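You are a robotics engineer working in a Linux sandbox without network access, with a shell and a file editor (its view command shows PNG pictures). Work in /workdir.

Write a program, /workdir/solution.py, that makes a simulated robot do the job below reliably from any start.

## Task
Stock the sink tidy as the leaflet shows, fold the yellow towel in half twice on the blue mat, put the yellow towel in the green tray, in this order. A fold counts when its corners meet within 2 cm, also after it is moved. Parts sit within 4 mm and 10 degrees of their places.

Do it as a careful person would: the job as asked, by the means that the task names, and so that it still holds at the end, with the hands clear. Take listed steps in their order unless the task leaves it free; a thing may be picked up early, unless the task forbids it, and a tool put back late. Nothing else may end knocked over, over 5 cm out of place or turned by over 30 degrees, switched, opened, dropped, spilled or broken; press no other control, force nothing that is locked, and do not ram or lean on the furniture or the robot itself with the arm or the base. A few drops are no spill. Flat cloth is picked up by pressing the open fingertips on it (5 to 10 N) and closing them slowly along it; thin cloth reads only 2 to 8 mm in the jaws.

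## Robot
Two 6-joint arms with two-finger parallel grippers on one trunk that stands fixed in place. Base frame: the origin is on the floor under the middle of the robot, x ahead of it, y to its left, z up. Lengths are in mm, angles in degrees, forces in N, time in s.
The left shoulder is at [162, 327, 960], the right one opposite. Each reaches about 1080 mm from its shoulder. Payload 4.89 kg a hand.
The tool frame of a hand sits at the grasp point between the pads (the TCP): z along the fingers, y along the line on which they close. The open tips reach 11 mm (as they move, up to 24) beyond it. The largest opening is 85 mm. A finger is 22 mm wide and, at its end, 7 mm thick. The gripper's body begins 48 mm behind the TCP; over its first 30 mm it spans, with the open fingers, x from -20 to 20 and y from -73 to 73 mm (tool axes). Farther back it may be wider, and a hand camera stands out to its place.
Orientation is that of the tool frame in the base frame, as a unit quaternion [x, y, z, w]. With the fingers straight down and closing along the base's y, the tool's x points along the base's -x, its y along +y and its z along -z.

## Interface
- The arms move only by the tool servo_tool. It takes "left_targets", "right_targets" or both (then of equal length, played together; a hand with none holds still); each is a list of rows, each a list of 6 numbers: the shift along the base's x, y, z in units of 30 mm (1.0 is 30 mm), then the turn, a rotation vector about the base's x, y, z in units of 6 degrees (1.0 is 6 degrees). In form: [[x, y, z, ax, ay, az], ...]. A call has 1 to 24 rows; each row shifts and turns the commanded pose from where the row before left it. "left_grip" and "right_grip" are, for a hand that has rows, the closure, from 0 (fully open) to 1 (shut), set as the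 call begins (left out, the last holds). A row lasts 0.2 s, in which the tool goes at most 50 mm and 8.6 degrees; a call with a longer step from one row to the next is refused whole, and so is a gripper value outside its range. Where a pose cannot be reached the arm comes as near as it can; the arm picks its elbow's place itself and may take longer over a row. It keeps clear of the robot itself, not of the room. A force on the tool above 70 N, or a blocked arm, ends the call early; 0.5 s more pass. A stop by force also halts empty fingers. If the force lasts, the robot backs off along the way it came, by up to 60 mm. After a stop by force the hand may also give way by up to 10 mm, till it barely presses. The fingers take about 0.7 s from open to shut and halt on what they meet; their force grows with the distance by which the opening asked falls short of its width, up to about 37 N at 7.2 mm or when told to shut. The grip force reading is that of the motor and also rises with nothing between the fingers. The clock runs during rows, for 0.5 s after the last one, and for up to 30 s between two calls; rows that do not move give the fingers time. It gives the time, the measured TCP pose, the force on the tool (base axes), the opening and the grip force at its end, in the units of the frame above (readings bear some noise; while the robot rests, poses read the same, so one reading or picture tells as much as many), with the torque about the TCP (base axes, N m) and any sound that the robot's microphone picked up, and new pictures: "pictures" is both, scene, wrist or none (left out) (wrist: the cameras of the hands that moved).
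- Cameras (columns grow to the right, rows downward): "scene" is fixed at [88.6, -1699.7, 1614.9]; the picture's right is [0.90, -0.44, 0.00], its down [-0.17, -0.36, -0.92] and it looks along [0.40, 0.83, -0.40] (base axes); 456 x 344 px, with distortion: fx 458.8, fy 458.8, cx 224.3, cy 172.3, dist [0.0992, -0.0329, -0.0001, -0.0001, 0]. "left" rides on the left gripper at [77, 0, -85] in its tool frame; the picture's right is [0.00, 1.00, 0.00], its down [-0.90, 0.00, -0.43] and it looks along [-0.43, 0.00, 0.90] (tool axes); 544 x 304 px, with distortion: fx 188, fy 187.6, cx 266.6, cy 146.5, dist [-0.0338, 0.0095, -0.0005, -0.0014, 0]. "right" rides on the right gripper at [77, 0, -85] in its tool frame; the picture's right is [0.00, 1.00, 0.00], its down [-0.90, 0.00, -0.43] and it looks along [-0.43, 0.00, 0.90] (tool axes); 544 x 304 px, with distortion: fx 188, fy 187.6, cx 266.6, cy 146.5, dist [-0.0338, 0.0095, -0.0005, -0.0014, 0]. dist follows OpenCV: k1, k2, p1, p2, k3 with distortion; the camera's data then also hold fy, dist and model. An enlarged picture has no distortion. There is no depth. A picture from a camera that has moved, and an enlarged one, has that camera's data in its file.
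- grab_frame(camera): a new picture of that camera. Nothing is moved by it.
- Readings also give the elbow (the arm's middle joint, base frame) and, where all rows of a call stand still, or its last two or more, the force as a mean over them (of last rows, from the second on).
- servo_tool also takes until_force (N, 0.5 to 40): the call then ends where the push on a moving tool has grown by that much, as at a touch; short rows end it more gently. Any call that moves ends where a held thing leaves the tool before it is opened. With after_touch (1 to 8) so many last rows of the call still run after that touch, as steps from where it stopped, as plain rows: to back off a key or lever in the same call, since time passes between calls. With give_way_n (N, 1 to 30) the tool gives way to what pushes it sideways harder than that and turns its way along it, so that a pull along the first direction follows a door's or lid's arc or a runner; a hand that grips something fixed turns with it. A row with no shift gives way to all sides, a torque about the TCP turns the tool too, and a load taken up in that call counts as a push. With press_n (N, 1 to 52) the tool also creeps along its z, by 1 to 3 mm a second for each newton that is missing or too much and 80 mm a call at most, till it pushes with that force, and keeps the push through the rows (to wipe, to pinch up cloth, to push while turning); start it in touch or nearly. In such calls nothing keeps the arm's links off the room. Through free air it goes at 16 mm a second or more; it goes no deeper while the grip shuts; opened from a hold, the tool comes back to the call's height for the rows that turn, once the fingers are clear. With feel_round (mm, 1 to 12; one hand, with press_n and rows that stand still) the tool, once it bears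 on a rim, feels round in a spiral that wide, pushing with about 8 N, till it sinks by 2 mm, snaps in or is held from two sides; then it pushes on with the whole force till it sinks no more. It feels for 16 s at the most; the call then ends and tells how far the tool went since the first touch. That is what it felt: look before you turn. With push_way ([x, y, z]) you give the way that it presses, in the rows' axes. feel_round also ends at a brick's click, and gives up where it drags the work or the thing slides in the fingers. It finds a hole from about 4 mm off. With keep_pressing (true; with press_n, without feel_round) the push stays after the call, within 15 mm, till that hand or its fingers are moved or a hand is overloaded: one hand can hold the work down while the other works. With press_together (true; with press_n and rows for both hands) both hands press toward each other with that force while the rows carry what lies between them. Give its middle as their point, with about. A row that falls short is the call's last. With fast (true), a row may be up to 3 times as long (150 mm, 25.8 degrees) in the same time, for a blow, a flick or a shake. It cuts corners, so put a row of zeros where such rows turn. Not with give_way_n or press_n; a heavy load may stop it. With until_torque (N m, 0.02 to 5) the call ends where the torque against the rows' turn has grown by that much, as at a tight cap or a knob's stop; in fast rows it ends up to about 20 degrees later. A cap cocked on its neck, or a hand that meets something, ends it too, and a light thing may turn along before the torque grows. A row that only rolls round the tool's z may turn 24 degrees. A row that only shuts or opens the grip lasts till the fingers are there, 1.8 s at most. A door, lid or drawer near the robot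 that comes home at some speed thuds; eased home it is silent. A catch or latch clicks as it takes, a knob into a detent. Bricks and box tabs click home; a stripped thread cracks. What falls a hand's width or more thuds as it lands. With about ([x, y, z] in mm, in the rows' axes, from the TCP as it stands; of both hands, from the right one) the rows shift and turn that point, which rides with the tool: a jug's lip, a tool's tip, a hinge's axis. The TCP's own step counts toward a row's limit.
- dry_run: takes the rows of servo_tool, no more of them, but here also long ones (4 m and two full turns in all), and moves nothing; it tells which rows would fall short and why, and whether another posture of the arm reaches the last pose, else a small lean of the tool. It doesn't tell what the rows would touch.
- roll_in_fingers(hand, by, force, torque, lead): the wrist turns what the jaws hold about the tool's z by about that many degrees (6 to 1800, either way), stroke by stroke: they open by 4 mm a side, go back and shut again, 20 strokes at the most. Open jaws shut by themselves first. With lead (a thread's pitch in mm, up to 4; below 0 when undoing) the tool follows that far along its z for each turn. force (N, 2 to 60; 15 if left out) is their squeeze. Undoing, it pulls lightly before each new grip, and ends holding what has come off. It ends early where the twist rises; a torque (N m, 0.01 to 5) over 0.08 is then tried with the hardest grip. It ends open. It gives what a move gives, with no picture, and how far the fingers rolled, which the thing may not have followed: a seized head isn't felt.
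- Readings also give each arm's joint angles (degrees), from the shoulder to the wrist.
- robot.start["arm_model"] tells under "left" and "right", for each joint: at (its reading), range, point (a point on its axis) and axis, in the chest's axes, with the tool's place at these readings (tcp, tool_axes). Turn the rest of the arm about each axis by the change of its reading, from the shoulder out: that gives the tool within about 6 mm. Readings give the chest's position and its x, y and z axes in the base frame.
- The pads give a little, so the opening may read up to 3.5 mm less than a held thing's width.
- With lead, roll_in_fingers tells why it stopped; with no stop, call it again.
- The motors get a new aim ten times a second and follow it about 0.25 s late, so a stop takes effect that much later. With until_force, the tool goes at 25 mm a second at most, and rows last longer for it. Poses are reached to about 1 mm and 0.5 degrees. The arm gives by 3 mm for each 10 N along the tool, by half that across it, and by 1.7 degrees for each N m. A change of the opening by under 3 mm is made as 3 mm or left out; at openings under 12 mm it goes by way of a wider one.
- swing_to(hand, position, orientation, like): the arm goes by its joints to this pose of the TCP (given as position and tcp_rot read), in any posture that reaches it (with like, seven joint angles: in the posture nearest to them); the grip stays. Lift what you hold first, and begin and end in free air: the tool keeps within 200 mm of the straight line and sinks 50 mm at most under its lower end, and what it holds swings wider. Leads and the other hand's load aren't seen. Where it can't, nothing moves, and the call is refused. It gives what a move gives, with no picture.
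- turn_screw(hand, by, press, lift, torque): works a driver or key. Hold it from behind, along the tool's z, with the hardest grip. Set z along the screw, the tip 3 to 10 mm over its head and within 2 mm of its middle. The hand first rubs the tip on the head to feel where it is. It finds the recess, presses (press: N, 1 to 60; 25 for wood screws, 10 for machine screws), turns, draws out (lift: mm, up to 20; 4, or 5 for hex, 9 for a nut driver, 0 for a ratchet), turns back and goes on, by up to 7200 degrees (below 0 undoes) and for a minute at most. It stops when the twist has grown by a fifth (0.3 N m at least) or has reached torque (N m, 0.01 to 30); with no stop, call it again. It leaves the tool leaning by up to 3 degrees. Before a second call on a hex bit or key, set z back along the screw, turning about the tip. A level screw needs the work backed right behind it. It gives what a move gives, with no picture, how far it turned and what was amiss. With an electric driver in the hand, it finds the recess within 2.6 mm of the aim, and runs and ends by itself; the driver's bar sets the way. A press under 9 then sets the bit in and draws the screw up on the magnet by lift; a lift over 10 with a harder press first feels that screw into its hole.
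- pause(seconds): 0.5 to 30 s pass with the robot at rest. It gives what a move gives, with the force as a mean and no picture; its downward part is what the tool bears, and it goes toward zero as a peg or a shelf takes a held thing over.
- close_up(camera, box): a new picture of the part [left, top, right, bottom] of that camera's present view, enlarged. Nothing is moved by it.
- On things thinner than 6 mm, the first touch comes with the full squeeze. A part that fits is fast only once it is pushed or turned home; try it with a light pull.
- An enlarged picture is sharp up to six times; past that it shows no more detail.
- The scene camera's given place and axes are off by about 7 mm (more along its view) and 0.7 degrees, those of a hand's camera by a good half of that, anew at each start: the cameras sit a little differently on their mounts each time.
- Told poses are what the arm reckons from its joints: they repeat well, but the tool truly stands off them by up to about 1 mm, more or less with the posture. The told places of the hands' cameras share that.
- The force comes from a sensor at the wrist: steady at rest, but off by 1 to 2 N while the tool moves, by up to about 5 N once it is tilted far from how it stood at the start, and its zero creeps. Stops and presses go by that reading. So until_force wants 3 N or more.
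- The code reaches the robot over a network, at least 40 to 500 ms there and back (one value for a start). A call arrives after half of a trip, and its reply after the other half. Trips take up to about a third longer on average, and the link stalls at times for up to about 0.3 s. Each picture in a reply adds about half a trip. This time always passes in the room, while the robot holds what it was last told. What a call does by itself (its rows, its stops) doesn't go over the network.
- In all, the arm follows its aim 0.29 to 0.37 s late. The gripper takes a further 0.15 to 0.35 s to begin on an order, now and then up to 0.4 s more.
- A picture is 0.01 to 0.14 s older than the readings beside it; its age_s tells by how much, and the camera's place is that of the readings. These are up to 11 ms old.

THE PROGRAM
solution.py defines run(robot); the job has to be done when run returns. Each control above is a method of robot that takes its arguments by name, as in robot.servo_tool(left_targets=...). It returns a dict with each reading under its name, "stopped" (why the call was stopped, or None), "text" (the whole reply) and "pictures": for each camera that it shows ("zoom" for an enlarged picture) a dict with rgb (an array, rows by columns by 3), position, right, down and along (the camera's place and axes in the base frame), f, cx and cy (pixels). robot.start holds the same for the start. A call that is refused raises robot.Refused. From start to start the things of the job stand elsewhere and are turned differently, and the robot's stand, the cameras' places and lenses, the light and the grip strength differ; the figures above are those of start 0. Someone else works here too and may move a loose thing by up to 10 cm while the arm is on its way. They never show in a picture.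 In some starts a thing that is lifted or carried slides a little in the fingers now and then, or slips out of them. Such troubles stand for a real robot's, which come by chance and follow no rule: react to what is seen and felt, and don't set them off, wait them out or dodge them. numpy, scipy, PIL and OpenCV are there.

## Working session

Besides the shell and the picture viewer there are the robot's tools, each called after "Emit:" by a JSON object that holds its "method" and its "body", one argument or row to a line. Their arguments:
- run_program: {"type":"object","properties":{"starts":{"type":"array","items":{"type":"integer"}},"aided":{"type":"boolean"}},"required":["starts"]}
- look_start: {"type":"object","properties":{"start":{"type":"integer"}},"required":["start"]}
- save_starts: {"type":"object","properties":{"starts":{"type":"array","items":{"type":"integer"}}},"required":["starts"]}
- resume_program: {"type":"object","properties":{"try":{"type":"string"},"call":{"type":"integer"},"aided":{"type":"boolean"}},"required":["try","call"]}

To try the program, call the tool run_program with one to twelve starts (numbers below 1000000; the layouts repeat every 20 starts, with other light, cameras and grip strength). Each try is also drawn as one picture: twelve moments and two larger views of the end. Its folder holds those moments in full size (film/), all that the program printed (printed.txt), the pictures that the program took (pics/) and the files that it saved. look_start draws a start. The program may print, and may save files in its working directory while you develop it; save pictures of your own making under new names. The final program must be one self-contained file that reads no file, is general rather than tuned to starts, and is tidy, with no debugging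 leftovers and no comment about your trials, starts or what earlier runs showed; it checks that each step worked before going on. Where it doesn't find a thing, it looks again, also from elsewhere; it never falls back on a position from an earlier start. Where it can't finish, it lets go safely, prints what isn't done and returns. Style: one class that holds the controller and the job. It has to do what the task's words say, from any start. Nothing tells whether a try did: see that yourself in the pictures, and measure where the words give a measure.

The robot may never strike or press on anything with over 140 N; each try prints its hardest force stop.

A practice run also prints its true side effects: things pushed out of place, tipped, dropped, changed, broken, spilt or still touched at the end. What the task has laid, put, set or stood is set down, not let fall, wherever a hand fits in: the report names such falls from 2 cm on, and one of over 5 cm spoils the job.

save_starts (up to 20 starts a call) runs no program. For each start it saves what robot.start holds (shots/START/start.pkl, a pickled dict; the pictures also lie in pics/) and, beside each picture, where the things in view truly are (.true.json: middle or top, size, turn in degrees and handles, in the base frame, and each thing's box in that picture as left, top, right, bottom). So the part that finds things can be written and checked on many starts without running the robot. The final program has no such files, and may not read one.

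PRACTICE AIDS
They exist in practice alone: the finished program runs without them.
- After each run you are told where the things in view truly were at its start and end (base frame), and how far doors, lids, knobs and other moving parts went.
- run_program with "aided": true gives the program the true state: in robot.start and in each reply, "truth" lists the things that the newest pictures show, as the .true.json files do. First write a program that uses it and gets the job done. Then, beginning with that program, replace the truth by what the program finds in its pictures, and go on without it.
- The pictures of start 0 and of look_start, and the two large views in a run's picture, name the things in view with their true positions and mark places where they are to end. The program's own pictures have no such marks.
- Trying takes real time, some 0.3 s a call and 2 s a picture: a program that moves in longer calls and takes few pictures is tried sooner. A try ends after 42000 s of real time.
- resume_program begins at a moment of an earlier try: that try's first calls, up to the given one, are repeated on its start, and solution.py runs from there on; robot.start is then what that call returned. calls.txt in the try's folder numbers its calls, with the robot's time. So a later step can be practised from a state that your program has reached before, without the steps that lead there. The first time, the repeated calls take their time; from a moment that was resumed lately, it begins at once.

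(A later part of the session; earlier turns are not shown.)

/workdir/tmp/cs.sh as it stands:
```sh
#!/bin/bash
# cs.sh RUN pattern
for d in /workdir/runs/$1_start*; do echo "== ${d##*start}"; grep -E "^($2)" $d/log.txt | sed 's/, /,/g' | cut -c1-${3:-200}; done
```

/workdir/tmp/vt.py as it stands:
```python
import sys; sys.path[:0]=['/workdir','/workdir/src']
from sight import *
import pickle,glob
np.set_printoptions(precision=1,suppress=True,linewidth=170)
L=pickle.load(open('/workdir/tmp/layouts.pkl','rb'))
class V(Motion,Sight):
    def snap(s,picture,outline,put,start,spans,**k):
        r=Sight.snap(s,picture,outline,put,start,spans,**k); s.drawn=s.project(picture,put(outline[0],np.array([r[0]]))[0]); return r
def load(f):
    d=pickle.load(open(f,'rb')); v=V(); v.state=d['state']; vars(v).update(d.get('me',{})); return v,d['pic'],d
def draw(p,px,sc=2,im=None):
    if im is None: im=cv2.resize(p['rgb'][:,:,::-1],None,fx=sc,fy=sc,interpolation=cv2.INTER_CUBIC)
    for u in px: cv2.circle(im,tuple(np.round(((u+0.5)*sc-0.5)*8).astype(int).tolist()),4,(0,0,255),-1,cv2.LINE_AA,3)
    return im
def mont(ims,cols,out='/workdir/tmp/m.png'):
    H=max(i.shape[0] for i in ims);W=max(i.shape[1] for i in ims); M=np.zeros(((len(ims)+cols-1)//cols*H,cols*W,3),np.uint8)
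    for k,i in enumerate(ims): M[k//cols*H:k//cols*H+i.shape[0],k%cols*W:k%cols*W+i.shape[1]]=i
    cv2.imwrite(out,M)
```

Emit:
{"method": "run_program", "body": {
  "starts": [240,241,242,244,245,247,248,249,250,252,254,256],
  "aided": true
}}

```text
start 240: the program ran to its end; ended at 215 s after 129 calls; force stops 0; side effects: none; picture: runs/046_start240/film.png
truly, at the start (base frame, mm): white sink tidy middle [868.0, 111.0, 762.0], turned -85.0 degrees; small dish soap bottle middle [986.0, 213.0, 808.0], turned -85.0 degrees; wooden palm brush middle [908.0, 207.0, 775.0], turned 95.0 degrees; black sink stopper middle [835.0, 200.0, 760.0], turned 95.0 degrees; blue scouring block middle [773.0, 195.0, 765.0], turned -85.0 degrees; pink soap bar middle [718.0, 190.0, 764.0], turned -85.0 degrees; yellow towel middle [837.0, -177.0, 760.0], its own corners [[784.0, -105.0, 743.0], [948.0, -94.0, 742.0], [913.0, -183.0, 767.0], [742.0, -261.0, 741.0]], 25% lying open; linen tray top [835.0, -457.0, 744.0], turned -68.0 degrees; green tray middle [835.0, -457.0, 754.0], turned -68.0 degrees; small brown tray middle [862.0, 160.0, 746.0], turned -85.0 degrees
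truly, at the end (base frame, mm): white sink tidy middle [868.0, 111.0, 762.0], turned -85.0 degrees; small dish soap bottle middle [986.0, 213.0, 808.0], turned -85.0 degrees; wooden palm brush middle [908.0, 207.0, 775.0], turned 95.0 degrees; black sink stopper middle [835.0, 200.0, 760.0], turned 95.0 degrees; blue scouring block middle [773.0, 195.0, 765.0], turned -85.0 degrees; pink soap bar middle [718.0, 190.0, 764.0], turned -85.0 degrees; yellow towel middle [856.0, -434.0, 762.0], its own corners [[854.0, -278.0, 741.0], [921.0, -325.0, 746.0], [722.0, -422.0, 750.0], [726.0, -427.0, 745.0]], 31% lying open; blue mat top [860.0, -165.0, 740.0], turned -90.0 degrees; linen tray top [835.0, -457.0, 744.0], turned -68.0 degrees; green tray middle [835.0, -457.0, 754.0], turned -68.0 degrees; white stem middle [840.0, -770.0, 773.0], turned 90.0 degrees; new seal middle [760.0, -770.0, 754.0], turned 90.0 degrees; pizza box leaflet middle [1219.0, -370.0, 873.0], turned -90.0 degrees; steel spring middle [685.0, -745.0, 748.0], turned 90.0 degrees
truly, parts that move: brown pizza box left lid wing turns from 90 (shut) to 0 (open) degrees: 0 at the start, 0 to 0 on the way, 0 at the end; brown pizza box lid turns from 90 (shut) to 0 (open) degrees: 0 at the start, 0 to 0 on the way, 0 at the end; brown pizza box right lid wing turns from 90 (shut) to 0 (open) degrees: 0 at the start, 0 to 0 on the way, 0 at the end; brown pizza box lid flap turns from 90 (shut) to 0 (open) degrees: 0 at the start, 0 to 0 on the way, 0 at the end
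done {'press': 0, 'depth': 5, 'turn': -30, 'margin': 22, 'hem': 36, 'left': -999, 'side': -1}

start 241: the program ran to its end; ended at 56 s after 35 calls; force stops 0; side effects: kit towel is still touched; picture: runs/046_start241/film.png
truly, at the start (base frame, mm): white sink tidy middle [856.0, 110.0, 762.0], turned -91.0 degrees; small dish soap bottle middle [984.0, 200.0, 808.0], turned -91.0 degrees; wooden palm brush middle [906.0, 201.0, 775.0], turned 89.0 degrees; black sink stopper middle [832.0, 202.0, 760.0], turned 89.0 degrees; blue scouring block middle [770.0, 204.0, 765.0], turned -91.0 degrees; pink soap bar middle [715.0, 205.0, 764.0], turned -91.0 degrees; yellow towel middle [837.0, -177.0, 760.0], its own corners [[784.0, -105.0, 743.0], [948.0, -94.0, 742.0], [913.0, -183.0, 767.0], [742.0, -261.0, 741.0]], 25% lying open; linen tray top [806.0, -458.0, 744.0], turned -75.0 degrees; green tray middle [806.0, -458.0, 754.0], turned -75.0 degrees
truly, at the end (base frame, mm): white sink tidy middle [856.0, 110.0, 762.0], turned -91.0 degrees; small dish soap bottle middle [984.0, 200.0, 808.0], turned -91.0 degrees; wooden palm brush middle [906.0, 201.0, 775.0], turned 89.0 degrees; black sink stopper middle [832.0, 202.0, 760.0], turned 89.0 degrees; blue scouring block middle [770.0, 204.0, 765.0], turned -91.0 degrees; pink soap bar middle [715.0, 205.0, 764.0], turned -91.0 degrees; yellow towel middle [833.0, -160.0, 780.0], its own corners [[804.0, -54.0, 839.0], [920.0, -142.0, 857.0], [900.0, -160.0, 773.0], [738.0, -265.0, 741.0]], 28% lying open; blue mat top [860.0, -165.0, 740.0], turned -90.0 degrees; linen tray top [806.0, -458.0, 744.0], turned -75.0 degrees; small brown tray middle [856.0, 160.0, 746.0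], turned -91.0 degrees; sink tidy leaflet middle [1144.0, 77.0, 873.0], turned -91.0 degrees; green tray middle [806.0, -458.0, 754.0], turned -75.0 degrees; pizza box leaflet middle [1219.0, -370.0, 873.0], turned -90.0 degrees
FAIL Trouble('not the short edge')

start 242: the program ran to its end; ended at 51 s after 34 calls; force stops 0; side effects: kit towel is still touched; picture: runs/046_start242/film.png
truly, at the start (base frame, mm): white sink tidy middle [844.0, 131.0, 762.0], turned -101.0 degrees; small dish soap bottle middle [987.0, 197.0, 808.0], turned -101.0 degrees; wooden palm brush middle [910.0, 212.0, 775.0], turned 79.0 degrees; black sink stopper middle [837.0, 226.0, 760.0], turned 79.0 degrees; blue scouring block middle [776.0, 237.0, 765.0], turned -101.0 degrees; pink soap bar middle [722.0, 248.0, 764.0], turned -101.0 degrees; yellow towel middle [837.0, -178.0, 760.0], its own corners [[784.0, -105.0, 743.0], [948.0, -95.0, 742.0], [913.0, -183.0, 767.0], [741.0, -262.0, 741.0]], 25% lying open; linen tray top [798.0, -419.0, 744.0], turned -96.0 degrees; green tray middle [798.0, -419.0, 754.0], turned -96.0 degrees; small brown tray middle [853.0, 180.0, 746.0], turned -101.0 degrees
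truly, at the end (base frame, mm): white sink tidy middle [844.0, 131.0, 762.0], turned -101.0 degrees; small dish soap bottle middle [987.0, 197.0, 808.0], turned -101.0 degrees; wooden palm brush middle [910.0, 212.0, 775.0], turned 79.0 degrees; black sink stopper middle [837.0, 226.0, 760.0], turned 79.0 degrees; blue scouring block middle [776.0, 237.0, 765.0], turned -101.0 degrees; pink soap bar middle [722.0, 248.0, 764.0], turned -101.0 degrees; yellow towel middle [856.0, -64.0, 1005.0], its own corners [[856.0, 7.0, 1161.0], [855.0, -234.0, 1160.0], [853.0, -170.0, 778.0], [852.0, 66.0, 836.0]], 8% lying open; blue mat top [860.0, -165.0, 740.0], turned -90.0 degrees; linen tray top [798.0, -419.0, 744.0], turned -96.0 degrees
truly, parts that move: brown pizza box lid flap turns from 90 (shut) to 0 (open) degrees: 0 at the start, 0 to 0 on the way, 0 at the end
FAIL Trouble('not the short edge')

start 244: the program ran to its end; ended at 192 s after 117 calls; force stops 0; side effects: none; picture: runs/046_start244/film.png
truly, at the start (base frame, mm): white sink tidy middle [815.0, 54.0, 762.0], turned -89.0 degrees; small dish soap bottle middle [940.0, 148.0, 808.0], turned -89.0 degrees; wooden palm brush middle [862.0, 147.0, 775.0], turned 91.0 degrees; black sink stopper middle [788.0, 146.0, 760.0], turned 91.0 degrees; blue scouring block middle [726.0, 145.0, 765.0], turned -89.0 degrees; pink soap bar middle [671.0, 144.0, 764.0], turned -89.0 degrees; yellow towel middle [837.0, -228.0, 760.0], its own corners [[784.0, -155.0, 743.0], [948.0, -145.0, 742.0], [913.0, -233.0, 767.0], [741.0, -312.0, 741.0]], 25% lying open; blue mat top [860.0, -215.0, 740.0], turned -90.0 degrees; linen tray top [854.0, -522.0, 744.0], turned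 -90.0 degrees; green tray middle [854.0, -522.0, 754.0], turned -90.0 degrees
truly, at the end (base frame, mm): white sink tidy middle [815.0, 54.0, 762.0], turned -89.0 degrees; small dish soap bottle middle [940.0, 148.0, 808.0], turned -89.0 degrees; wooden palm brush middle [862.0, 147.0, 775.0], turned 91.0 degrees; black sink stopper middle [788.0, 146.0, 760.0], turned 91.0 degrees; blue scouring block middle [726.0, 145.0, 765.0], turned -89.0 degrees; pink soap bar middle [671.0, 144.0, 764.0], turned -89.0 degrees; yellow towel middle [852.0, -501.0, 754.0], its own corners [[745.0, -585.0, 754.0], [807.0, -354.0, 741.0], [755.0, -583.0, 746.0], [755.0, -599.0, 758.0]], 36% lying open; blue mat top [860.0, -215.0, 740.0], turned -90.0 degrees; linen tray top [854.0, -522.0, 744.0], turned -90.0 degrees; green tray middle [854.0, -522.0, 754.0], turned -90.0 degrees; white stem middle [840.0, -820.0, 773.0], turned 90.0 degrees; pizza box leaflet middle [1219.0, -420.0, 873.0], turned -90.0 degrees; new seal middle [760.0, -820.0, 754.0], turned 90.0 degrees; steel spring middle [685.0, -795.0, 748.0], turned 90.0 degrees
done {'press': 0, 'depth': 10, 'turn': -90, 'margin': 16, 'hem': 26, 'left': -999, 'side': 1}

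start 245: the program ran to its end; ended at 75 s after 43 calls; force stops 0; side effects: kit towel on the floor; picture: runs/046_start245/film.png
truly, at the start (base frame, mm): white sink tidy middle [838.0, 20.0, 762.0], turned -87.0 degrees; small dish soap bottle middle [960.0, 118.0, 808.0], turned -87.0 degrees; wooden palm brush middle [882.0, 114.0, 775.0], turned 93.0 degrees; black sink stopper middle [808.0, 110.0, 760.0], turned 93.0 degrees; blue scouring block middle [747.0, 107.0, 765.0], turned -87.0 degrees; pink soap bar middle [692.0, 104.0, 764.0], turned -87.0 degrees; yellow towel middle [837.0, -277.0, 760.0], its own corners [[784.0, -205.0, 743.0], [948.0, -194.0, 742.0], [913.0, -283.0, 767.0], [742.0, -361.0, 741.0]], 25% lying open; linen tray top [819.0, -536.0, 744.0], turned -114.0 degrees; green tray middle [819.0, -536.0, 754.0], turned -114.0 degrees
truly, at the end (base frame, mm): white sink tidy middle [838.0, 20.0, 762.0], turned -87.0 degrees; small dish soap bottle middle [960.0, 118.0, 808.0], turned -87.0 degrees; wooden palm brush middle [882.0, 114.0, 775.0], turned 93.0 degrees; black sink stopper middle [808.0, 110.0, 760.0], turned 93.0 degrees; blue scouring block middle [747.0, 107.0, 765.0], turned -87.0 degrees; pink soap bar middle [692.0, 104.0, 764.0], turned -87.0 degrees; yellow towel middle [524.0, -124.0, 14.0], its own corners [[385.0, -101.0, 1.0], [501.0, -305.0, 1.0], [648.0, -114.0, 1.0], [633.0, -17.0, 14.0]], 38% lying open; blue mat top [860.0, -265.0, 740.0], turned -90.0 degrees; linen tray top [819.0, -536.0, 744.0], turned -114.0 degrees; small brown tray middle [835.0, 70.0, 746.0], turned -87.0 degrees; green tray middle [819.0, -536.0, 754.0], turned -114.0 degrees
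truly, parts that move: brown pizza box left side turns from 90 (shut) to 0 (open) degrees: 0 at the start, 0 to 0 on the way, 0 at the end; brown pizza box left back ear turns from 90 (shut) to 0 (open) degrees: 0 at the start, 0 to 0 on the way, 0 at the end; brown pizza box left front ear turns from 90 (shut) to 0 (open) degrees: 0 at the start, 0 to 0 on the way, 0 at the end; brown pizza box left lid wing turns from 90 (shut) to 0 (open) degrees: 0 at the start, 0 to 0 on the way, 0 at the end
FAIL Trouble('the towel is not where it was')

start 247: the program ran to its end; ended at 50 s after 33 calls; force stops 0; side effects: kit towel is still touched; picture: runs/046_start247/film.png
truly, at the start (base frame, mm): white sink tidy middle [795.0, 109.0, 762.0], turned -93.0 degrees; small dish soap bottle middle [927.0, 195.0, 808.0], turned -93.0 degrees; wooden palm brush middle [849.0, 199.0, 775.0], turned 87.0 degrees; black sink stopper middle [775.0, 203.0, 760.0], turned 87.0 degrees; blue scouring block middle [713.0, 206.0, 765.0], turned -93.0 degrees; pink soap bar middle [658.0, 209.0, 764.0], turned -93.0 degrees; yellow towel middle [837.0, -177.0, 760.0], its own corners [[784.0, -105.0, 743.0], [948.0, -94.0, 742.0], [913.0, -183.0, 767.0], [742.0, -261.0, 741.0]], 25% lying open; blue mat top [860.0, -165.0, 740.0], turned -90.0 degrees; linen tray top [922.0, -434.0, 744.0], turned -69.0 degrees; small brown tray middle [797.0, 159.0, 746.0], turned -93.0 degrees; green tray middle [922.0, -434.0, 754.0], turned -69.0 degrees
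truly, at the end (base frame, mm): white sink tidy middle [795.0, 109.0, 762.0], turned -93.0 degrees; small dish soap bottle middle [927.0, 195.0, 808.0], turned -93.0 degrees; wooden palm brush middle [849.0, 199.0, 775.0], turned 87.0 degrees; black sink stopper middle [775.0, 203.0, 760.0], turned 87.0 degrees; blue scouring block middle [713.0, 206.0, 765.0], turned -93.0 degrees; pink soap bar middle [658.0, 209.0, 764.0], turned -93.0 degrees; yellow towel middle [860.0, -73.0, 1011.0], its own corners [[853.0, -17.0, 1171.0], [854.0, -244.0, 1161.0], [848.0, -168.0, 780.0], [888.0, 45.0, 848.0]], 9% lying open; blue mat top [860.0, -165.0, 740.0], turned -90.0 degrees; linen tray top [922.0, -434.0, 744.0], turned -69.0 degrees
FAIL Trouble('not the short edge')

start 248: the program ran to its end; ended at 245 s after 121 calls; force stops 0; side effects: none; picture: runs/046_start248/film.png
truly, at the start (base frame, mm): white sink tidy middle [788.0, 99.0, 762.0], turned -90.0 degrees; small dish soap bottle middle [915.0, 190.0, 808.0], turned -90.0 degrees; wooden palm brush middle [837.0, 190.0, 775.0], turned 90.0 degrees; black sink stopper middle [763.0, 191.0, 760.0], turned 90.0 degrees; blue scouring block middle [701.0, 191.0, 765.0], turned -90.0 degrees; pink soap bar middle [646.0, 191.0, 764.0], turned -90.0 degrees; yellow towel middle [837.0, -178.0, 760.0], its own corners [[784.0, -105.0, 743.0], [948.0, -95.0, 742.0], [913.0, -183.0, 767.0], [741.0, -262.0, 741.0]], 25% lying open; linen tray top [801.0, -553.0, 744.0], turned -67.0 degrees; green tray middle [801.0, -553.0, 754.0], turned -67.0 degrees; small brown tray middle [787.0, 149.0, 746.0], turned -90.0 degrees
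truly, at the end (base frame, mm): white sink tidy middle [788.0, 99.0, 762.0], turned -90.0 degrees; small dish soap bottle middle [915.0, 190.0, 808.0], turned -90.0 degrees; wooden palm brush middle [837.0, 190.0, 775.0], turned 90.0 degrees; black sink stopper middle [763.0, 191.0, 760.0], turned 90.0 degrees; blue scouring block middle [701.0, 191.0, 765.0], turned -90.0 degrees; pink soap bar middle [646.0, 191.0, 764.0], turned -90.0 degrees; yellow towel middle [824.0, -503.0, 758.0], its own corners [[849.0, -377.0, 741.0], [835.0, -416.0, 765.0], [670.0, -533.0, 759.0], [678.0, -522.0, 745.0]], 34% lying open; blue mat top [860.0, -165.0, 740.0], turned -90.0 degrees; linen tray top [801.0, -553.0, 744.0], turned -67.0 degrees; green tray middle [801.0, -553.0, 754.0], turned -67.0 degrees; white stem middle [840.0, -770.0, 773.0], turned 90.0 degrees; new seal middle [760.0, -770.0, 754.0], turned 90.0 degrees; steel spring middle [685.0, -745.0, 748.0], turned 90.0 degrees; brown seal middle [670.0, -805.0, 754.0], turned 90.0 degrees; black ribbed bonnet middle [675.0, -875.0, 769.0], turned 90.0 degrees
truly, parts that move: brown pizza box left lid wing turns from 90 (shut) to 0 (open) degrees: 0 at the start, 0 to 0 on the way, 0 at the end; brown pizza box lid turns from 90 (shut) to 0 (open) degrees: 0 at the start, 0 to 0 on the way, 0 at the end; brown pizza box right lid wing turns from 90 (shut) to 0 (open) degrees: 0 at the start, 0 to 0 on the way, 0 at the end
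done {'press': 0, 'depth': 10, 'turn': -30, 'margin': 22, 'hem': 26, 'left': -999, 'side': -1}

start 249: the program ran to its end; ended at 55 s after 38 calls; force stops 0; side effects: kit towel is still touched; picture: runs/046_start249/film.png
truly, at the start (base frame, mm): white sink tidy middle [825.0, 176.0, 762.0], turned -85.0 degrees; small dish soap bottle middle [942.0, 280.0, 808.0], turned -85.0 degrees; wooden palm brush middle [865.0, 272.0, 775.0], turned 95.0 degrees; black sink stopper middle [791.0, 265.0, 760.0], turned 95.0 degrees; blue scouring block middle [729.0, 259.0, 765.0], turned -85.0 degrees; pink soap bar middle [674.0, 254.0, 764.0], turned -85.0 degrees; yellow towel middle [837.0, -128.0, 760.0], its own corners [[784.0, -55.0, 743.0], [948.0, -45.0, 742.0], [913.0, -133.0, 767.0], [741.0, -212.0, 741.0]], 25% lying open; linen tray top [814.0, -485.0, 744.0], turned -88.0 degrees; small brown tray middle [819.0, 226.0, 746.0], turned -85.0 degrees; green tray middle [814.0, -485.0, 754.0], turned -88.0 degrees
truly, at the end (base frame, mm): white sink tidy middle [825.0, 176.0, 762.0], turned -85.0 degrees; small dish soap bottle middle [942.0, 280.0, 808.0], turned -85.0 degrees; wooden palm brush middle [865.0, 272.0, 775.0], turned 95.0 degrees; black sink stopper middle [791.0, 265.0, 760.0], turned 95.0 degrees; blue scouring block middle [729.0, 259.0, 765.0], turned -85.0 degrees; pink soap bar middle [674.0, 254.0, 764.0], turned -85.0 degrees; yellow towel middle [840.0, -130.0, 760.0], its own corners [[794.0, -75.0, 741.0], [946.0, -48.0, 755.0], [914.0, -138.0, 765.0], [741.0, -212.0, 741.0]], 26% lying open; linen tray top [814.0, -485.0, 744.0], turned -88.0 degrees; sink tidy leaflet middle [1124.0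, 153.0, 873.0], turned -89.0 degrees; small brown tray middle [819.0, 226.0, 746.0], turned -85.0 degrees; green tray middle [814.0, -485.0, 754.0], turned -88.0 degrees; pizza box leaflet middle [1219.0, -320.0, 873.0], turned -90.0 degrees
FAIL Trouble('no corner of the towel could be taken')

start 250: the program ran to its end; ended at 76 s after 42 calls; force stops 0; side effects: kit towel on the floor; picture: runs/046_start250/film.png
truly, at the start (base frame, mm): white sink tidy middle [835.0, 69.0, 762.0], turned -86.0 degrees; small dish soap bottle middle [956.0, 170.0, 808.0], turned -86.0 degrees; wooden palm brush middle [878.0, 164.0, 775.0], turned 94.0 degrees; black sink stopper middle [804.0, 160.0, 760.0], turned 94.0 degrees; blue scouring block middle [742.0, 155.0, 765.0], turned -86.0 degrees; pink soap bar middle [687.0, 152.0, 764.0], turned -86.0 degrees; yellow towel middle [837.0, -227.0, 760.0], its own corners [[784.0, -155.0, 743.0], [948.0, -144.0, 742.0], [913.0, -233.0, 767.0], [742.0, -311.0, 741.0]], 25% lying open; blue mat top [860.0, -215.0, 740.0], turned -90.0 degrees; linen tray top [768.0, -581.0, 744.0], turned -95.0 degrees; green tray middle [768.0, -581.0, 754.0], turned -95.0 degrees
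truly, at the end (base frame, mm): white sink tidy middle [835.0, 69.0, 762.0], turned -86.0 degrees; small dish soap bottle middle [956.0, 170.0, 808.0], turned -86.0 degrees; wooden palm brush middle [878.0, 164.0, 775.0], turned 94.0 degrees; black sink stopper middle [804.0, 160.0, 760.0], turned 94.0 degrees; blue scouring block middle [742.0, 155.0, 765.0], turned -86.0 degrees; pink soap bar middle [687.0, 152.0, 764.0], turned -86.0 degrees; yellow towel middle [688.0, -162.0, 14.0], its own corners [[719.0, -9.0, 1.0], [608.0, -233.0, 1.0], [619.0, -325.0, 1.0], [717.0, -59.0, 50.0]], 23% lying open; blue mat top [860.0, -215.0, 740.0], turned -90.0 degrees; linen tray top [768.0, -581.0, 744.0], turned -95.0 degrees; small brown tray middle [831.0, 119.0, 746.0], turned -86.0 degrees
truly, parts that move: brown pizza box left lid wing turns from 90 (shut) to 0 (open) degrees: 0 at the start, 0 to 0 on the way, 0 at the end; brown pizza box lid turns from 90 (shut) to 0 (open) degrees: 0 at the start, 0 to 0 on the way, 0 at the end; brown pizza box right lid wing turns from 90 (shut) to 0 (open) degrees: 0 at the start, 0 to 0 on the way, 0 at the end
FAIL Trouble('the towel is not where it was')

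start 252: the program ran to its end; ended at 70 s after 41 calls; force stops 0; side effects: kit towel on the floor; picture: runs/046_start252/film.png
truly, at the start (base frame, mm): white sink tidy middle [805.0, 155.0, 762.0], turned -85.0 degrees; small dish soap bottle middle [923.0, 258.0, 808.0], turned -85.0 degrees; wooden palm brush middle [846.0, 251.0, 775.0], turned 95.0 degrees; black sink stopper middle [772.0, 245.0, 760.0], turned 95.0 degrees; blue scouring block middle [710.0, 239.0, 765.0], turned -85.0 degrees; pink soap bar middle [655.0, 235.0, 764.0], turned -85.0 degrees; yellow towel middle [837.0, -128.0, 760.0], its own corners [[784.0, -55.0, 743.0], [948.0, -45.0, 742.0], [913.0, -133.0, 767.0], [741.0, -212.0, 741.0]], 25% lying open; linen tray top [903.0, -399.0, 744.0], turned -106.0 degrees; small brown tray middle [799.0, 205.0, 746.0], turned -85.0 degrees; green tray middle [903.0, -399.0, 754.0], turned -106.0 degrees
truly, at the end (base frame, mm): white sink tidy middle [805.0, 155.0, 762.0], turned -85.0 degrees; small dish soap bottle middle [923.0, 258.0, 808.0], turned -85.0 degrees; wooden palm brush middle [846.0, 251.0, 775.0], turned 95.0 degrees; black sink stopper middle [772.0, 245.0, 760.0], turned 95.0 degrees; blue scouring block middle [710.0, 239.0, 765.0], turned -85.0 degrees; pink soap bar middle [655.0, 235.0, 764.0], turned -85.0 degrees; yellow towel middle [681.0, -47.0, 12.0], its own corners [[677.0, 166.0, 1.0], [641.0, -68.0, 1.0], [705.0, -256.0, 1.0], [592.0, -49.0, 1.0]], 29% lying open; blue mat top [860.0, -115.0, 740.0], turned -90.0 degrees; linen tray top [903.0, -399.0, 744.0], turned -106.0 degrees; small brown tray middle [799.0, 205.0, 746.0], turned -85.0 degrees
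truly, parts that move: brown pizza box lid turns from 90 (shut) to 0 (open) degrees: 0 at the start, 0 to 0 on the way, 0 at the end; brown pizza box lid flap turns from 90 (shut) to 0 (open) degrees: 0 at the start, 0 to 0 on the way, 0 at the end
FAIL Trouble('the towel is not where it was')

start 254: the program ran to its end; ended at 72 s after 41 calls; force stops 0; side effects: kit towel on the floor; picture: runs/046_start254/film.png
truly, at the start (base frame, mm): white sink tidy middle [871.0, 230.0, 762.0], turned -77.0 degrees; small dish soap bottle middle [974.0, 349.0, 808.0], turned -77.0 degrees; wooden palm brush middle [898.0, 331.0, 775.0], turned 103.0 degrees; black sink stopper middle [826.0, 314.0, 760.0], turned 103.0 degrees; blue scouring block middle [765.0, 299.0, 765.0], turned -77.0 degrees; pink soap bar middle [712.0, 287.0, 764.0], turned -77.0 degrees; yellow towel middle [837.0, -78.0, 760.0], its own corners [[784.0, -5.0, 743.0], [948.0, 5.0, 742.0], [913.0, -83.0, 767.0], [741.0, -162.0, 741.0]], 25% lying open; linen tray top [859.0, -405.0, 744.0], turned -85.0 degrees; small brown tray middle [859.0, 278.0, 746.0], turned -77.0 degrees; green tray middle [859.0, -405.0, 754.0], turned -85.0 degrees
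truly, at the end (base frame, mm): white sink tidy middle [871.0, 230.0, 762.0], turned -77.0 degrees; small dish soap bottle middle [974.0, 349.0, 808.0], turned -77.0 degrees; wooden palm brush middle [898.0, 331.0, 775.0], turned 103.0 degrees; black sink stopper middle [826.0, 314.0, 760.0], turned 103.0 degrees; blue scouring block middle [765.0, 299.0, 765.0], turned -77.0 degrees; pink soap bar middle [712.0, 287.0, 764.0], turned -77.0 degrees; yellow towel middle [569.0, -63.0, 9.0], its own corners [[488.0, 105.0, 1.0], [454.0, -172.0, 6.0], [641.0, -235.0, 1.0], [654.0, 47.0, 12.0]], 43% lying open; blue mat top [860.0, -65.0, 740.0], turned -90.0 degrees; linen tray top [859.0, -405.0, 744.0], turned -85.0 degrees; small brown tray middle [859.0, 278.0, 746.0], turned -77.0 degrees
truly, parts that move: brown pizza box left lid wing turns from 90 (shut) to 0 (open) degrees: 0 at the start, 0 to 0 on the way, 0 at the end; brown pizza box lid turns from 90 (shut) to 0 (open) degrees: 0 at the start, 0 to 0 on the way, 0 at the end; brown pizza box right lid wing turns from 90 (shut) to 0 (open) degrees: 0 at the start, 0 to 0 on the way, 0 at the end
FAIL Trouble('the towel is not where it was')

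start 256: the program ran to its end; ended at 186 s after 120 calls; force stops 0; side effects: none; picture: runs/046_start256/film.png
truly, at the start (base frame, mm): white sink tidy middle [842.0, 25.0, 762.0], turned -79.0 degrees; small dish soap bottle middle [950.0, 138.0, 808.0], turned -79.0 degrees; wooden palm brush middle [873.0, 124.0, 775.0], turned 101.0 degrees; black sink stopper middle [801.0, 110.0, 760.0], turned 101.0 degrees; blue scouring block middle [740.0, 99.0, 765.0], turned -79.0 degrees; pink soap bar middle [686.0, 89.0, 764.0], turned -79.0 degrees; yellow towel middle [837.0, -277.0, 760.0], its own corners [[784.0, -205.0, 743.0], [948.0, -194.0, 742.0], [913.0, -283.0, 767.0], [742.0, -361.0, 741.0]], 25% lying open; linen tray top [815.0, -530.0, 744.0], turned -87.0 degrees
truly, at the end (base frame, mm): white sink tidy middle [842.0, 25.0, 762.0], turned -79.0 degrees; small dish soap bottle middle [950.0, 138.0, 808.0], turned -79.0 degrees; wooden palm brush middle [873.0, 124.0, 775.0], turned 101.0 degrees; black sink stopper middle [801.0, 110.0, 760.0], turned 101.0 degrees; blue scouring block middle [740.0, 99.0, 765.0], turned -79.0 degrees; pink soap bar middle [686.0, 89.0, 764.0], turned -79.0 degrees; yellow towel middle [811.0, -506.0, 758.0], its own corners [[825.0, -387.0, 741.0], [725.0, -592.0, 746.0], [716.0, -596.0, 745.0], [714.0, -607.0, 759.0]], 30% lying open; blue mat top [860.0, -265.0, 740.0], turned -90.0 degrees; linen tray top [815.0, -530.0, 744.0], turned -87.0 degrees; green tray middle [815.0, -530.0, 754.0], turned -87.0 degrees; white stem middle [840.0, -870.0, 773.0], turned 90.0 degrees; pizza box leaflet middle [1219.0, -470.0, 873.0], turned -90.0 degrees; steel spring middle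 [685.0, -845.0, 748.0], turned 90.0 degrees; new seal middle [760.0, -870.0, 754.0], turned 90.0 degrees
truly, parts that move: brown pizza box left lid wing turns from 90 (shut) to 0 (open) degrees: 0 at the start, 0 to 0 on the way, 0 at the end; brown pizza box lid turns from 90 (shut) to 0 (open) degrees: 0 at the start, 0 to 0 on the way, 0 at the end; brown pizza box right lid wing turns from 90 (shut) to 0 (open) degrees: 0 at the start, 0 to 0 on the way, 0 at the end; brown pizza box lid flap turns from 90 (shut) to 0 (open) degrees: 0 at the start, 0 to 0 on the way, 0 at the end
done {'press': 0, 'depth': 10, 'turn': 30, 'margin': 16, 'hem': 36, 'left': -999, 'side': 1}
```

```bash
cd /workdir; bash tmp/cs.sh 046 'VAR|TAUT|PEEK taut|PEEK lay_down|SHEET find|END fold_once|SHEET put' 150 | sed "s/'//g; s/,left: -999//; s/ call.*//" | awk '!(/^SHEET put/ && p==$3){print} {p=$3}' | cut -c1-140
```

```text
== 240
VAR {press: 0,depth: 5,turn: -30,margin: 22,hem: 36,side: -1}
PEEK taut [[241,161,415],[233,-123,437],[232,-85,34],[245,167,77]] 0.07
TAUT 280 [-2.3,3.2] [(0,[-2,0,4]),(1,[4,0,-21])]
PEEK lay_down [[-148,134,7],[-149,-139,33],[232,-131,0],[198,151,13]] 0.88
SHEET find_edges [[-32,139,-191],[-27,-144,-173],[214,-132,0],[187,150,13]] 0.58 d12,d03 297 300 spread 413 t 83.2
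END fold_once l ([14,153],2) [(0,[2,1,0])]
END fold_once r ([6,-143],3) [(1,[1,1,0])]
SHEET find_edges [[16,155,0],[3,-141,0],[0,-142,2],[14,142,1]] 0.52 d12,d03 4 13 spread 297 t 121.5
SHEET put_in_tray [[18,149,0],[102,-43,0],[19,154,9],[14,144,0]] 0.28 d12,d03 213 6 spread 213 t 172.3
PEEK lay_down [[228,-154,0],[295,-202,5],[128,-312,35],[124,-325,21]] 0.29
SHEET put_in_tray [[228,-154,0],[295,-202,5],[95,-298,9],[99,-303,4]] 0.31 d12,d03 221 196 spread 221 t 214.7
== 241
VAR {press: 1,depth: 14,turn: -90,margin: 16,hem: 36,side: -1}
PEEK taut [[180,55,98],[296,-33,116],[276,-51,32],[114,-156,0]] 0.28
TAUT 135 [-0.6,-0.1] [(0,[13,-5,1]),(1,[4,0,-1])]
== 242
VAR {press: 0,depth: 10,turn: 90,margin: 22,hem: 36,side: 1}
PEEK taut [[240,117,420],[237,-124,419],[243,-61,37],[271,162,95]] 0.08
TAUT 245 [0.7,-0.7] [(0,[10,-1,3]),(1,[7,0,0])]
== 244
VAR {press: 0,depth: 10,turn: -90,margin: 16,hem: 26,side: 1}
PEEK taut [[239,173,416],[238,-130,414],[250,-76,34],[225,183,80]] 0.08
TAUT 284 [-1.9,2.2] [(0,[8,0,1]),(1,[12,0,2])]
PEEK lay_down [[-148,145,12],[-149,-149,10],[226,-110,0],[145,151,12]] 0.77
SHEET find_edges [[11,134,-239],[-30,-131,-240],[148,-134,0],[123,150,12]] 0.41 d12,d03 299 275 spread 407 t 65.4
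END fold_once l ([8,150],3) [(0,[5,4,0])]
END fold_once r ([11,-141],5) [(1,[2,-1,7])]
SHEET find_edges [[9,154,0],[11,-142,2],[6,-139,6],[11,145,2]] 0.5 d12,d03 7 9 spread 296 t 108.7
SHEET put_in_tray [[11,-134,22],[8,-142,0],[2,-137,1],[12,-146,20]] 0.26 d12,d03 8 12 spread 24 t 158.5
PEEK lay_down [[180,-408,54],[184,-180,0],[161,-385,34],[172,-400,44]] 0.33
SHEET put_in_tray [[121,-411,13],[183,-180,0],[131,-409,5],[131,-425,17]] 0.36 d12,d03 235 18 spread 251 t 192.2
== 245
VAR {press: 1,depth: 18,turn: -90,margin: 22,hem: 36,side: 1}
PEEK taut [[253,165,420],[237,-125,422],[225,55,54],[239,106,173]] 0.12
TAUT 290 [-0.8,1.7] [(0,[-5,17,4]),(1,[5,-1,-5])]
PEEK lay_down [[-137,146,14],[-149,-145,17],[55,-17,0],[-19,68,8]] 0.39
== 247
VAR {press: 0,depth: 16,turn: 90,margin: 16,hem: 36,side: 1}
PEEK taut [[233,109,430],[235,-118,420],[233,-43,39],[268,164,106]] 0.09
TAUT 239 [2.1,-0.4] [(0,[16,0,-9]),(1,[2,0,-2])]
== 248
VAR {press: 0,depth: 10,turn: -30,margin: 22,hem: 26,side: -1}
PEEK taut [[229,156,416],[238,-129,419],[241,-68,34],[245,187,94]] 0.07
TAUT 271 [-2.6,2.6] [(0,[10,-1,-2]),(1,[10,-1,-2])]
PEEK lay_down [[-160,137,14],[-150,-140,14],[222,-101,0],[129,160,13]] 0.71
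SHEET find_edges [[-8,113,-236],[-32,-145,-205],[179,-101,0],[88,162,13]] 0.43 d12,d03 297 271 spread 395 t 80.7
END fold_once l ([3,89],24) [(0,[11,-48,0])]
END fold_once r ([2,-142],3) [(1,[-3,1,8])]
SHEET find_edges [[0,38,0],[-41,-142,8],[-3,-168,1],[22,115,0]] 0.51 d12,d03 47 80 spread 284 t 128.5
SHEET put_in_tray [[2,27,0],[107,-42,0],[15,124,6],[8,121,0]] 0.27 d12,d03 190 94 spread 191 t 191.8
PEEK lay_down [[225,-254,0],[211,-293,24],[94,-414,55],[93,-415,26]] 0.32
SHEET put_in_tray [[225,-254,0],[211,-293,24],[46,-410,18],[54,-399,4]] 0.34 d12,d03 202 224 spread 238 t 244.4
== 249
VAR {press: 1,depth: 9,turn: -90,margin: 22,hem: 26,side: 1}
== 250
VAR {press: 0,depth: 10,turn: -150,margin: 16,hem: 26,side: 1}
PEEK taut [[243,160,424],[238,-132,412],[236,-94,32],[215,171,67]] 0.08
TAUT 274 [-2.3,2.6] [(0,[8,1,-3]),(1,[13,0,5])]
PEEK lay_down [[-142,137,15],[-150,-145,7],[191,-100,0],[145,180,13]] 0.82
== 252
VAR {press: 0,depth: 16,turn: -90,margin: 16,hem: 26,side: -1}
PEEK taut [[236,176,424],[235,-109,432],[229,-55,22],[277,100,80]] 0.09
TAUT 283 [-1.8,1.9] [(0,[11,0,-7]),(1,[-11,0,-15])]
PEEK lay_down [[-150,149,19],[-150,-126,27],[213,-92,0],[164,175,19]] 0.83
== 254
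VAR {press: 0,depth: 16,turn: 0,margin: 22,hem: 26,side: 1}
PEEK taut [[215,149,405],[238,-125,413],[232,-99,33],[202,169,64]] 0.07
TAUT 270 [-1.7,1.6] [(0,[27,-1,6]),(1,[6,0,3])]
PEEK lay_down [[-172,130,0],[-150,-136,9],[202,-116,0],[138,161,12]] 0.73
== 256
VAR {press: 0,depth: 10,turn: 30,margin: 16,hem: 36,side: 1}
PEEK taut [[235,131,415],[237,-129,417],[226,-61,39],[307,101,105]] 0.09
TAUT 253 [-1.6,2.0] [(0,[6,0,3]),(1,[11,0,0])]
PEEK lay_down [[-155,120,9],[-149,-133,11],[223,-88,0],[170,184,18]] 0.79
SHEET find_edges [[-52,172,-308],[-27,-104,-311],[77,-114,0],[68,155,23]] 0.25 d12,d03 328 352 spread 439 t 62.9
END fold_once l ([9,152],1) [(0,[0,0,0])]
END fold_once r ([5,-143],5) [(1,[6,0,10])]
SHEET find_edges [[2,152,0],[9,-143,3],[2,-135,7],[5,158,0]] 0.53 d12,d03 11 7 spread 301 t 103.7
SHEET put_in_tray [[82,26,12],[14,-144,0],[9,-139,1],[9,-148,18]] 0.26 d12,d03 7 189 spread 189 t 151.8
PEEK lay_down [[203,-161,0],[124,-349,25],[120,-346,23],[120,-342,53]] 0.28
SHEET put_in_tray [[203,-161,0],[102,-366,5],[93,-370,4],[91,-381,18]] 0.3 d12,d03 10 247 spread 247 t 185.8
```

```bash
cd /workdir; for s in 240 244 248 256; do echo == $s; awk '/^PINCH 42/{f=1;print;next} f&&/^(PINCH|   press|END take|SHEET fold_tw|HELD)/{print}' runs/046_start$s/log.txt | sed "s/, /,/g; s/'//g" | cut -c1-150; done
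```

```text
== 240
PINCH 42 {l: ([164,138,1],[-86,-6,0],2.4),r: ([178,-111,0],[-86,-5,-1],2.4)} t 103.8 call 66
END take_edge l ([2,-142],2) [(1,[1,1,0]),(2,[-2,0,2])]
END take_edge r ([208,-151],1) []
   press 136.3 [[-0.6,1.5,51.3,11.1,-0.0],[-1.5,1.7,51.3,11.8,-1.2]]
   press 137.7 [[-0.6,1.7,51.3,9.9,-0.1],[-1.2,1.1,50.7,9.0,-0.5]]
   press 139.1 [[-0.6,1.7,51.3,9.6,0.1],[-1.1,1.1,50.7,8.9,-0.6]]
   press 140.4 [[-0.6,1.7,51.3,9.7,-0.1],[-1.4,0.8,51.3,10.3,-0.1]]
   press 142.6 [[1.3,1.9,39.3,10.8,-0.2],[0.3,0.9,39.3,10.6,-0.2]]
   press 144.2 [[2.5,2.5,27.3,9.1,-0.0],[1.8,1.7,25.5,10.1,0.3]]
   press 146.1 [[2.9,3.9,15.6,9.8,-0.9],[2.2,3.3,15.9,9.4,-1.1]]
   press 148.2 [[3.0,6.2,6.9,11.9,0.2],[2.4,5.6,3.6,9.9,-0.1]]
PINCH 50 {l: ([47,-103,2],[-3,8,6],2.4),r: ([184,-107,2],[-2,-8,6],3.3)} t 150.2 call 92
SHEET fold_twice [[18,150,0],[55,-136,0],[9,-47,69],[15,137,1]] 0.42 d12,d03 122 13 spread 289 t 152.2 call 94
   press 182.2 [[-3.4,3.4,59.1,14.7,-0.8]]
   press 183.6 [[-3.2,3.2,58.5,9.9,-0.8]]
   press 184.9 [[-3.3,2.8,58.5,9.7,-0.3]]
   press 186.5 [[-1.1,3.2,45.9,10.3,-0.8]]
   press 188.0 [[1.2,4.9,29.7,9.4,-0.4]]
   press 190.0 [[2.1,7.7,18.0,8.5,0.6]]
   press 192.2 [[2.1,10.5,3.6,10.8,-0.2]]
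PINCH 58 {r: ([58,122,2],[53,8,-6],3.3)} t 193.5 call 119
HELD [(r,2,[-1,1,-15]),(r,3,[13,1,-1])] t 200.8 call 122
HELD [(r,2,[-1,0,-15]),(r,3,[13,1,-1])] t 204.7 call 124
== 244
PINCH 42 {l: ([102,133,1],[-87,-5,0],2.7),r: ([115,-116,0],[-87,-5,0],2.3)} t 90.3 call 56
END take_edge l ([6,152],2) [(0,[3,2,0]),(3,[5,-7,2])]
END take_edge r ([213,156],1) []
   press 123.5 [[1.8,1.8,51.7,9.8,0.1],[-2.2,1.8,51.3,12.3,-0.5]]
   press 124.8 [[1.8,2.0,51.7,10.1,-0.2],[-2.1,1.8,50.9,9.5,-0.5]]
   press 126.1 [[1.8,1.9,51.7,9.6,-0.3],[-2.2,1.8,50.9,9.6,-0.2]]
   press 127.7 [[3.4,2.1,39.1,10.5,0.5],[-0.5,1.8,39.1,10.3,0.1]]
   press 129.9 [[4.8,3.2,24.7,10.3,-0.1],[0.9,3.1,23.9,10.0,0.1]]
   press 131.8 [[5.3,4.8,16.0,10.8,0.0],[1.3,4.4,14.4,8.8,0.1]]
   press 133.8 [[5.9,6.9,8.0,10.1,0.7],[1.3,7.0,3.4,12.3,0.4]]
PINCH 50 {l: ([44,111,6],[2,17,-7],6.8),r: ([194,113,0],[1,0,-7],3.4)} t 135.2 call 81
SHEET fold_twice [[17,54,73],[7,-137,3],[2,-132,7],[15,56,78]] 0.34 d12,d03 8 6 spread 207 t 137.1 call 83
   press 166.0 [[-3.2,3.5,60.0,14.0,-0.8]]
   press 167.3 [[-3.1,3.3,59.7,9.5,-0.2]]
   press 168.8 [[-0.1,4.2,44.8,10.8,-0.4]]
   press 170.4 [[1.7,6.0,26.2,10.7,0.8]]
   press 172.3 [[2.6,9.2,16.7,9.5,0.5]]
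   press 174.3 [[3.0,11.5,3.4,10.7,0.6]]
PINCH 58 {r: ([51,-115,3],[-54,9,7],3.4)} t 175.7 call 107
HELD [(r,0,[-19,1,-35]),(r,2,[11,-1,-15]),(r,3,[-8,-1,-25])] t 181.7 call 110
HELD [(r,0,[-19,1,-35]),(r,2,[11,-1,-15]),(r,3,[-8,-1,-25])] t 185.6 call 112
== 248
PINCH 42 {l: ([84,140,0],[-76,-5,-2],4.0),r: ([140,-82,1],[-75,-5,-2],2.5)} t 107.8 call 57
END take_edge l ([-1,-167],3) [(1,[-40,25,8]),(2,[-2,-1,1])]
END take_edge r ([177,-176],1) []
   press 148.4 [[-1.4,1.8,51.7,10.7,-0.6],[0.6,1.6,51.1,13.1,-0.8]]
   press 150.0 [[-1.3,1.4,51.1,9.6,-0.3],[0.7,1.7,50.7,10.1,-0.5]]
   press 151.7 [[-1.3,1.4,51.1,10.1,-0.5],[0.7,1.7,50.7,9.8,-0.5]]
   press 153.3 [[-1.4,1.1,51.1,9.7,-0.2],[0.4,1.3,51.1,9.6,-0.0]]
   press 155.1 [[1.0,1.0,36.9,11.2,0.0],[2.7,1.8,36.5,11.2,0.1]]
   press 156.9 [[1.8,1.9,27.6,9.7,-0.3],[3.5,2.6,27.2,9.0,-0.2]]
   press 159.2 [[2.6,3.4,15.6,9.5,0.1],[4.3,3.9,14.8,9.9,-0.6]]
   press 161.5 [[3.0,5.7,6.1,9.7,0.8],[3.8,6.2,5.5,9.0,-0.6]]
PINCH 50 {l: ([35,-126,2],[-3,8,6],2.5),r: ([150,-132,3],[-3,-12,7],5.1)} t 163.8 call 83
SHEET fold_twice [[-6,23,0],[31,-151,7],[17,-85,72],[11,105,0]] 0.4 d12,d03 94 84 spread 257 t 166.1 call 85
   press 204.4 [[-2.3,3.2,58.7,11.7,-1.1]]
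   press 206.0 [[-2.5,2.7,58.7,11.1,-0.9]]
   press 207.7 [[-2.7,2.4,58.7,11.8,-0.4]]
   press 209.3 [[-2.7,2.4,58.7,9.9,-0.2]]
   press 211.1 [[0.2,2.9,43.1,9.6,-0.0]]
   press 213.7 [[1.8,4.5,29.6,11.5,-0.6]]
   press 215.9 [[2.7,7.2,16.7,8.3,-0.2]]
   press 218.2 [[2.8,9.9,2.9,9.2,0.8]]
PINCH 58 {r: ([55,100,2],[64,9,-4],2.9)} t 219.9 call 111
HELD [(r,2,[2,0,-36]),(r,3,[4,0,-6])] t 228.3 call 114
HELD [(r,2,[2,0,-36]),(r,3,[3,1,-7])] t 232.9 call 116
== 256
PINCH 42 {l: ([45,150,1],[-90,-6,0],2.5),r: ([42,-96,0],[-90,-6,0],2.5)} t 83.2 call 56
END take_edge l ([3,157],2) [(0,[0,-5,0]),(3,[3,1,0])]
END take_edge r ([211,157],1) []
   press 117.5 [[-2.2,2.1,50.8,10.5,-0.3],[0.2,1.7,51.5,10.9,-0.8]]
   press 118.8 [[-2.1,2.1,50.8,8.9,-0.1],[0.2,1.3,51.1,11.4,-0.4]]
   press 120.0 [[-2.1,2.1,50.8,8.9,-0.0],[0.1,1.3,51.1,10.2,-0.5]]
   press 121.3 [[-2.2,2.1,50.8,10.6,-0.2],[0.1,1.1,50.8,9.5,-0.0]]
   press 123.4 [[-0.2,2.7,38.5,11.0,0.1],[1.9,1.3,39.2,10.6,0.4]]
   press 124.8 [[0.7,3.7,27.4,10.1,0.8],[3.0,2.1,28.4,10.7,-0.4]]
   press 126.7 [[1.6,5.6,15.1,9.4,0.6],[3.6,3.2,16.6,10.0,-0.7]]
   press 128.6 [[2.0,7.6,7.2,9.4,0.8],[3.8,5.4,6.8,11.8,-0.1]]
PINCH 50 {l: ([40,114,2],[0,0,-7],6.5),r: ([180,116,3],[0,-16,-6],6.5)} t 129.9 call 83
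SHEET fold_twice [[46,145,0],[15,-142,4],[10,-134,9],[5,53,85]] 0.4 d12,d03 11 132 spread 289 t 131.8 call 85
   press 158.9 [[-3.6,3.3,59.8,13.3,-1.1]]
   press 160.2 [[-3.5,2.6,59.0,10.0,-0.7]]
   press 161.5 [[-3.7,2.4,59.8,9.2,-0.1]]
   press 162.9 [[-0.9,3.0,45.7,10.3,-0.7]]
   press 165.0 [[0.9,4.8,29.2,11.3,0.1]]
   press 166.9 [[1.8,7.6,18.0,8.5,0.0]]
   press 168.8 [[2.3,10.2,3.2,11.5,0.8]]
PINCH 58 {r: ([51,-122,2],[-52,8,6],3.2)} t 170.1 call 110
HELD [(r,1,[9,0,-6]),(r,2,[13,-2,-4]),(r,3,[16,1,-34])] t 175.6 call 113
HELD [(r,1,[8,0,-6]),(r,2,[13,-2,-4]),(r,3,[16,1,-34])] t 179.4 call 115
```

```bash
cd /workdir/tmp; python3 wm.py 046 240,244,248,256 find_edges:0,find_edges:1,put_in_tray:0 6 180 1.25 110 0
```

```text
(no output)
```

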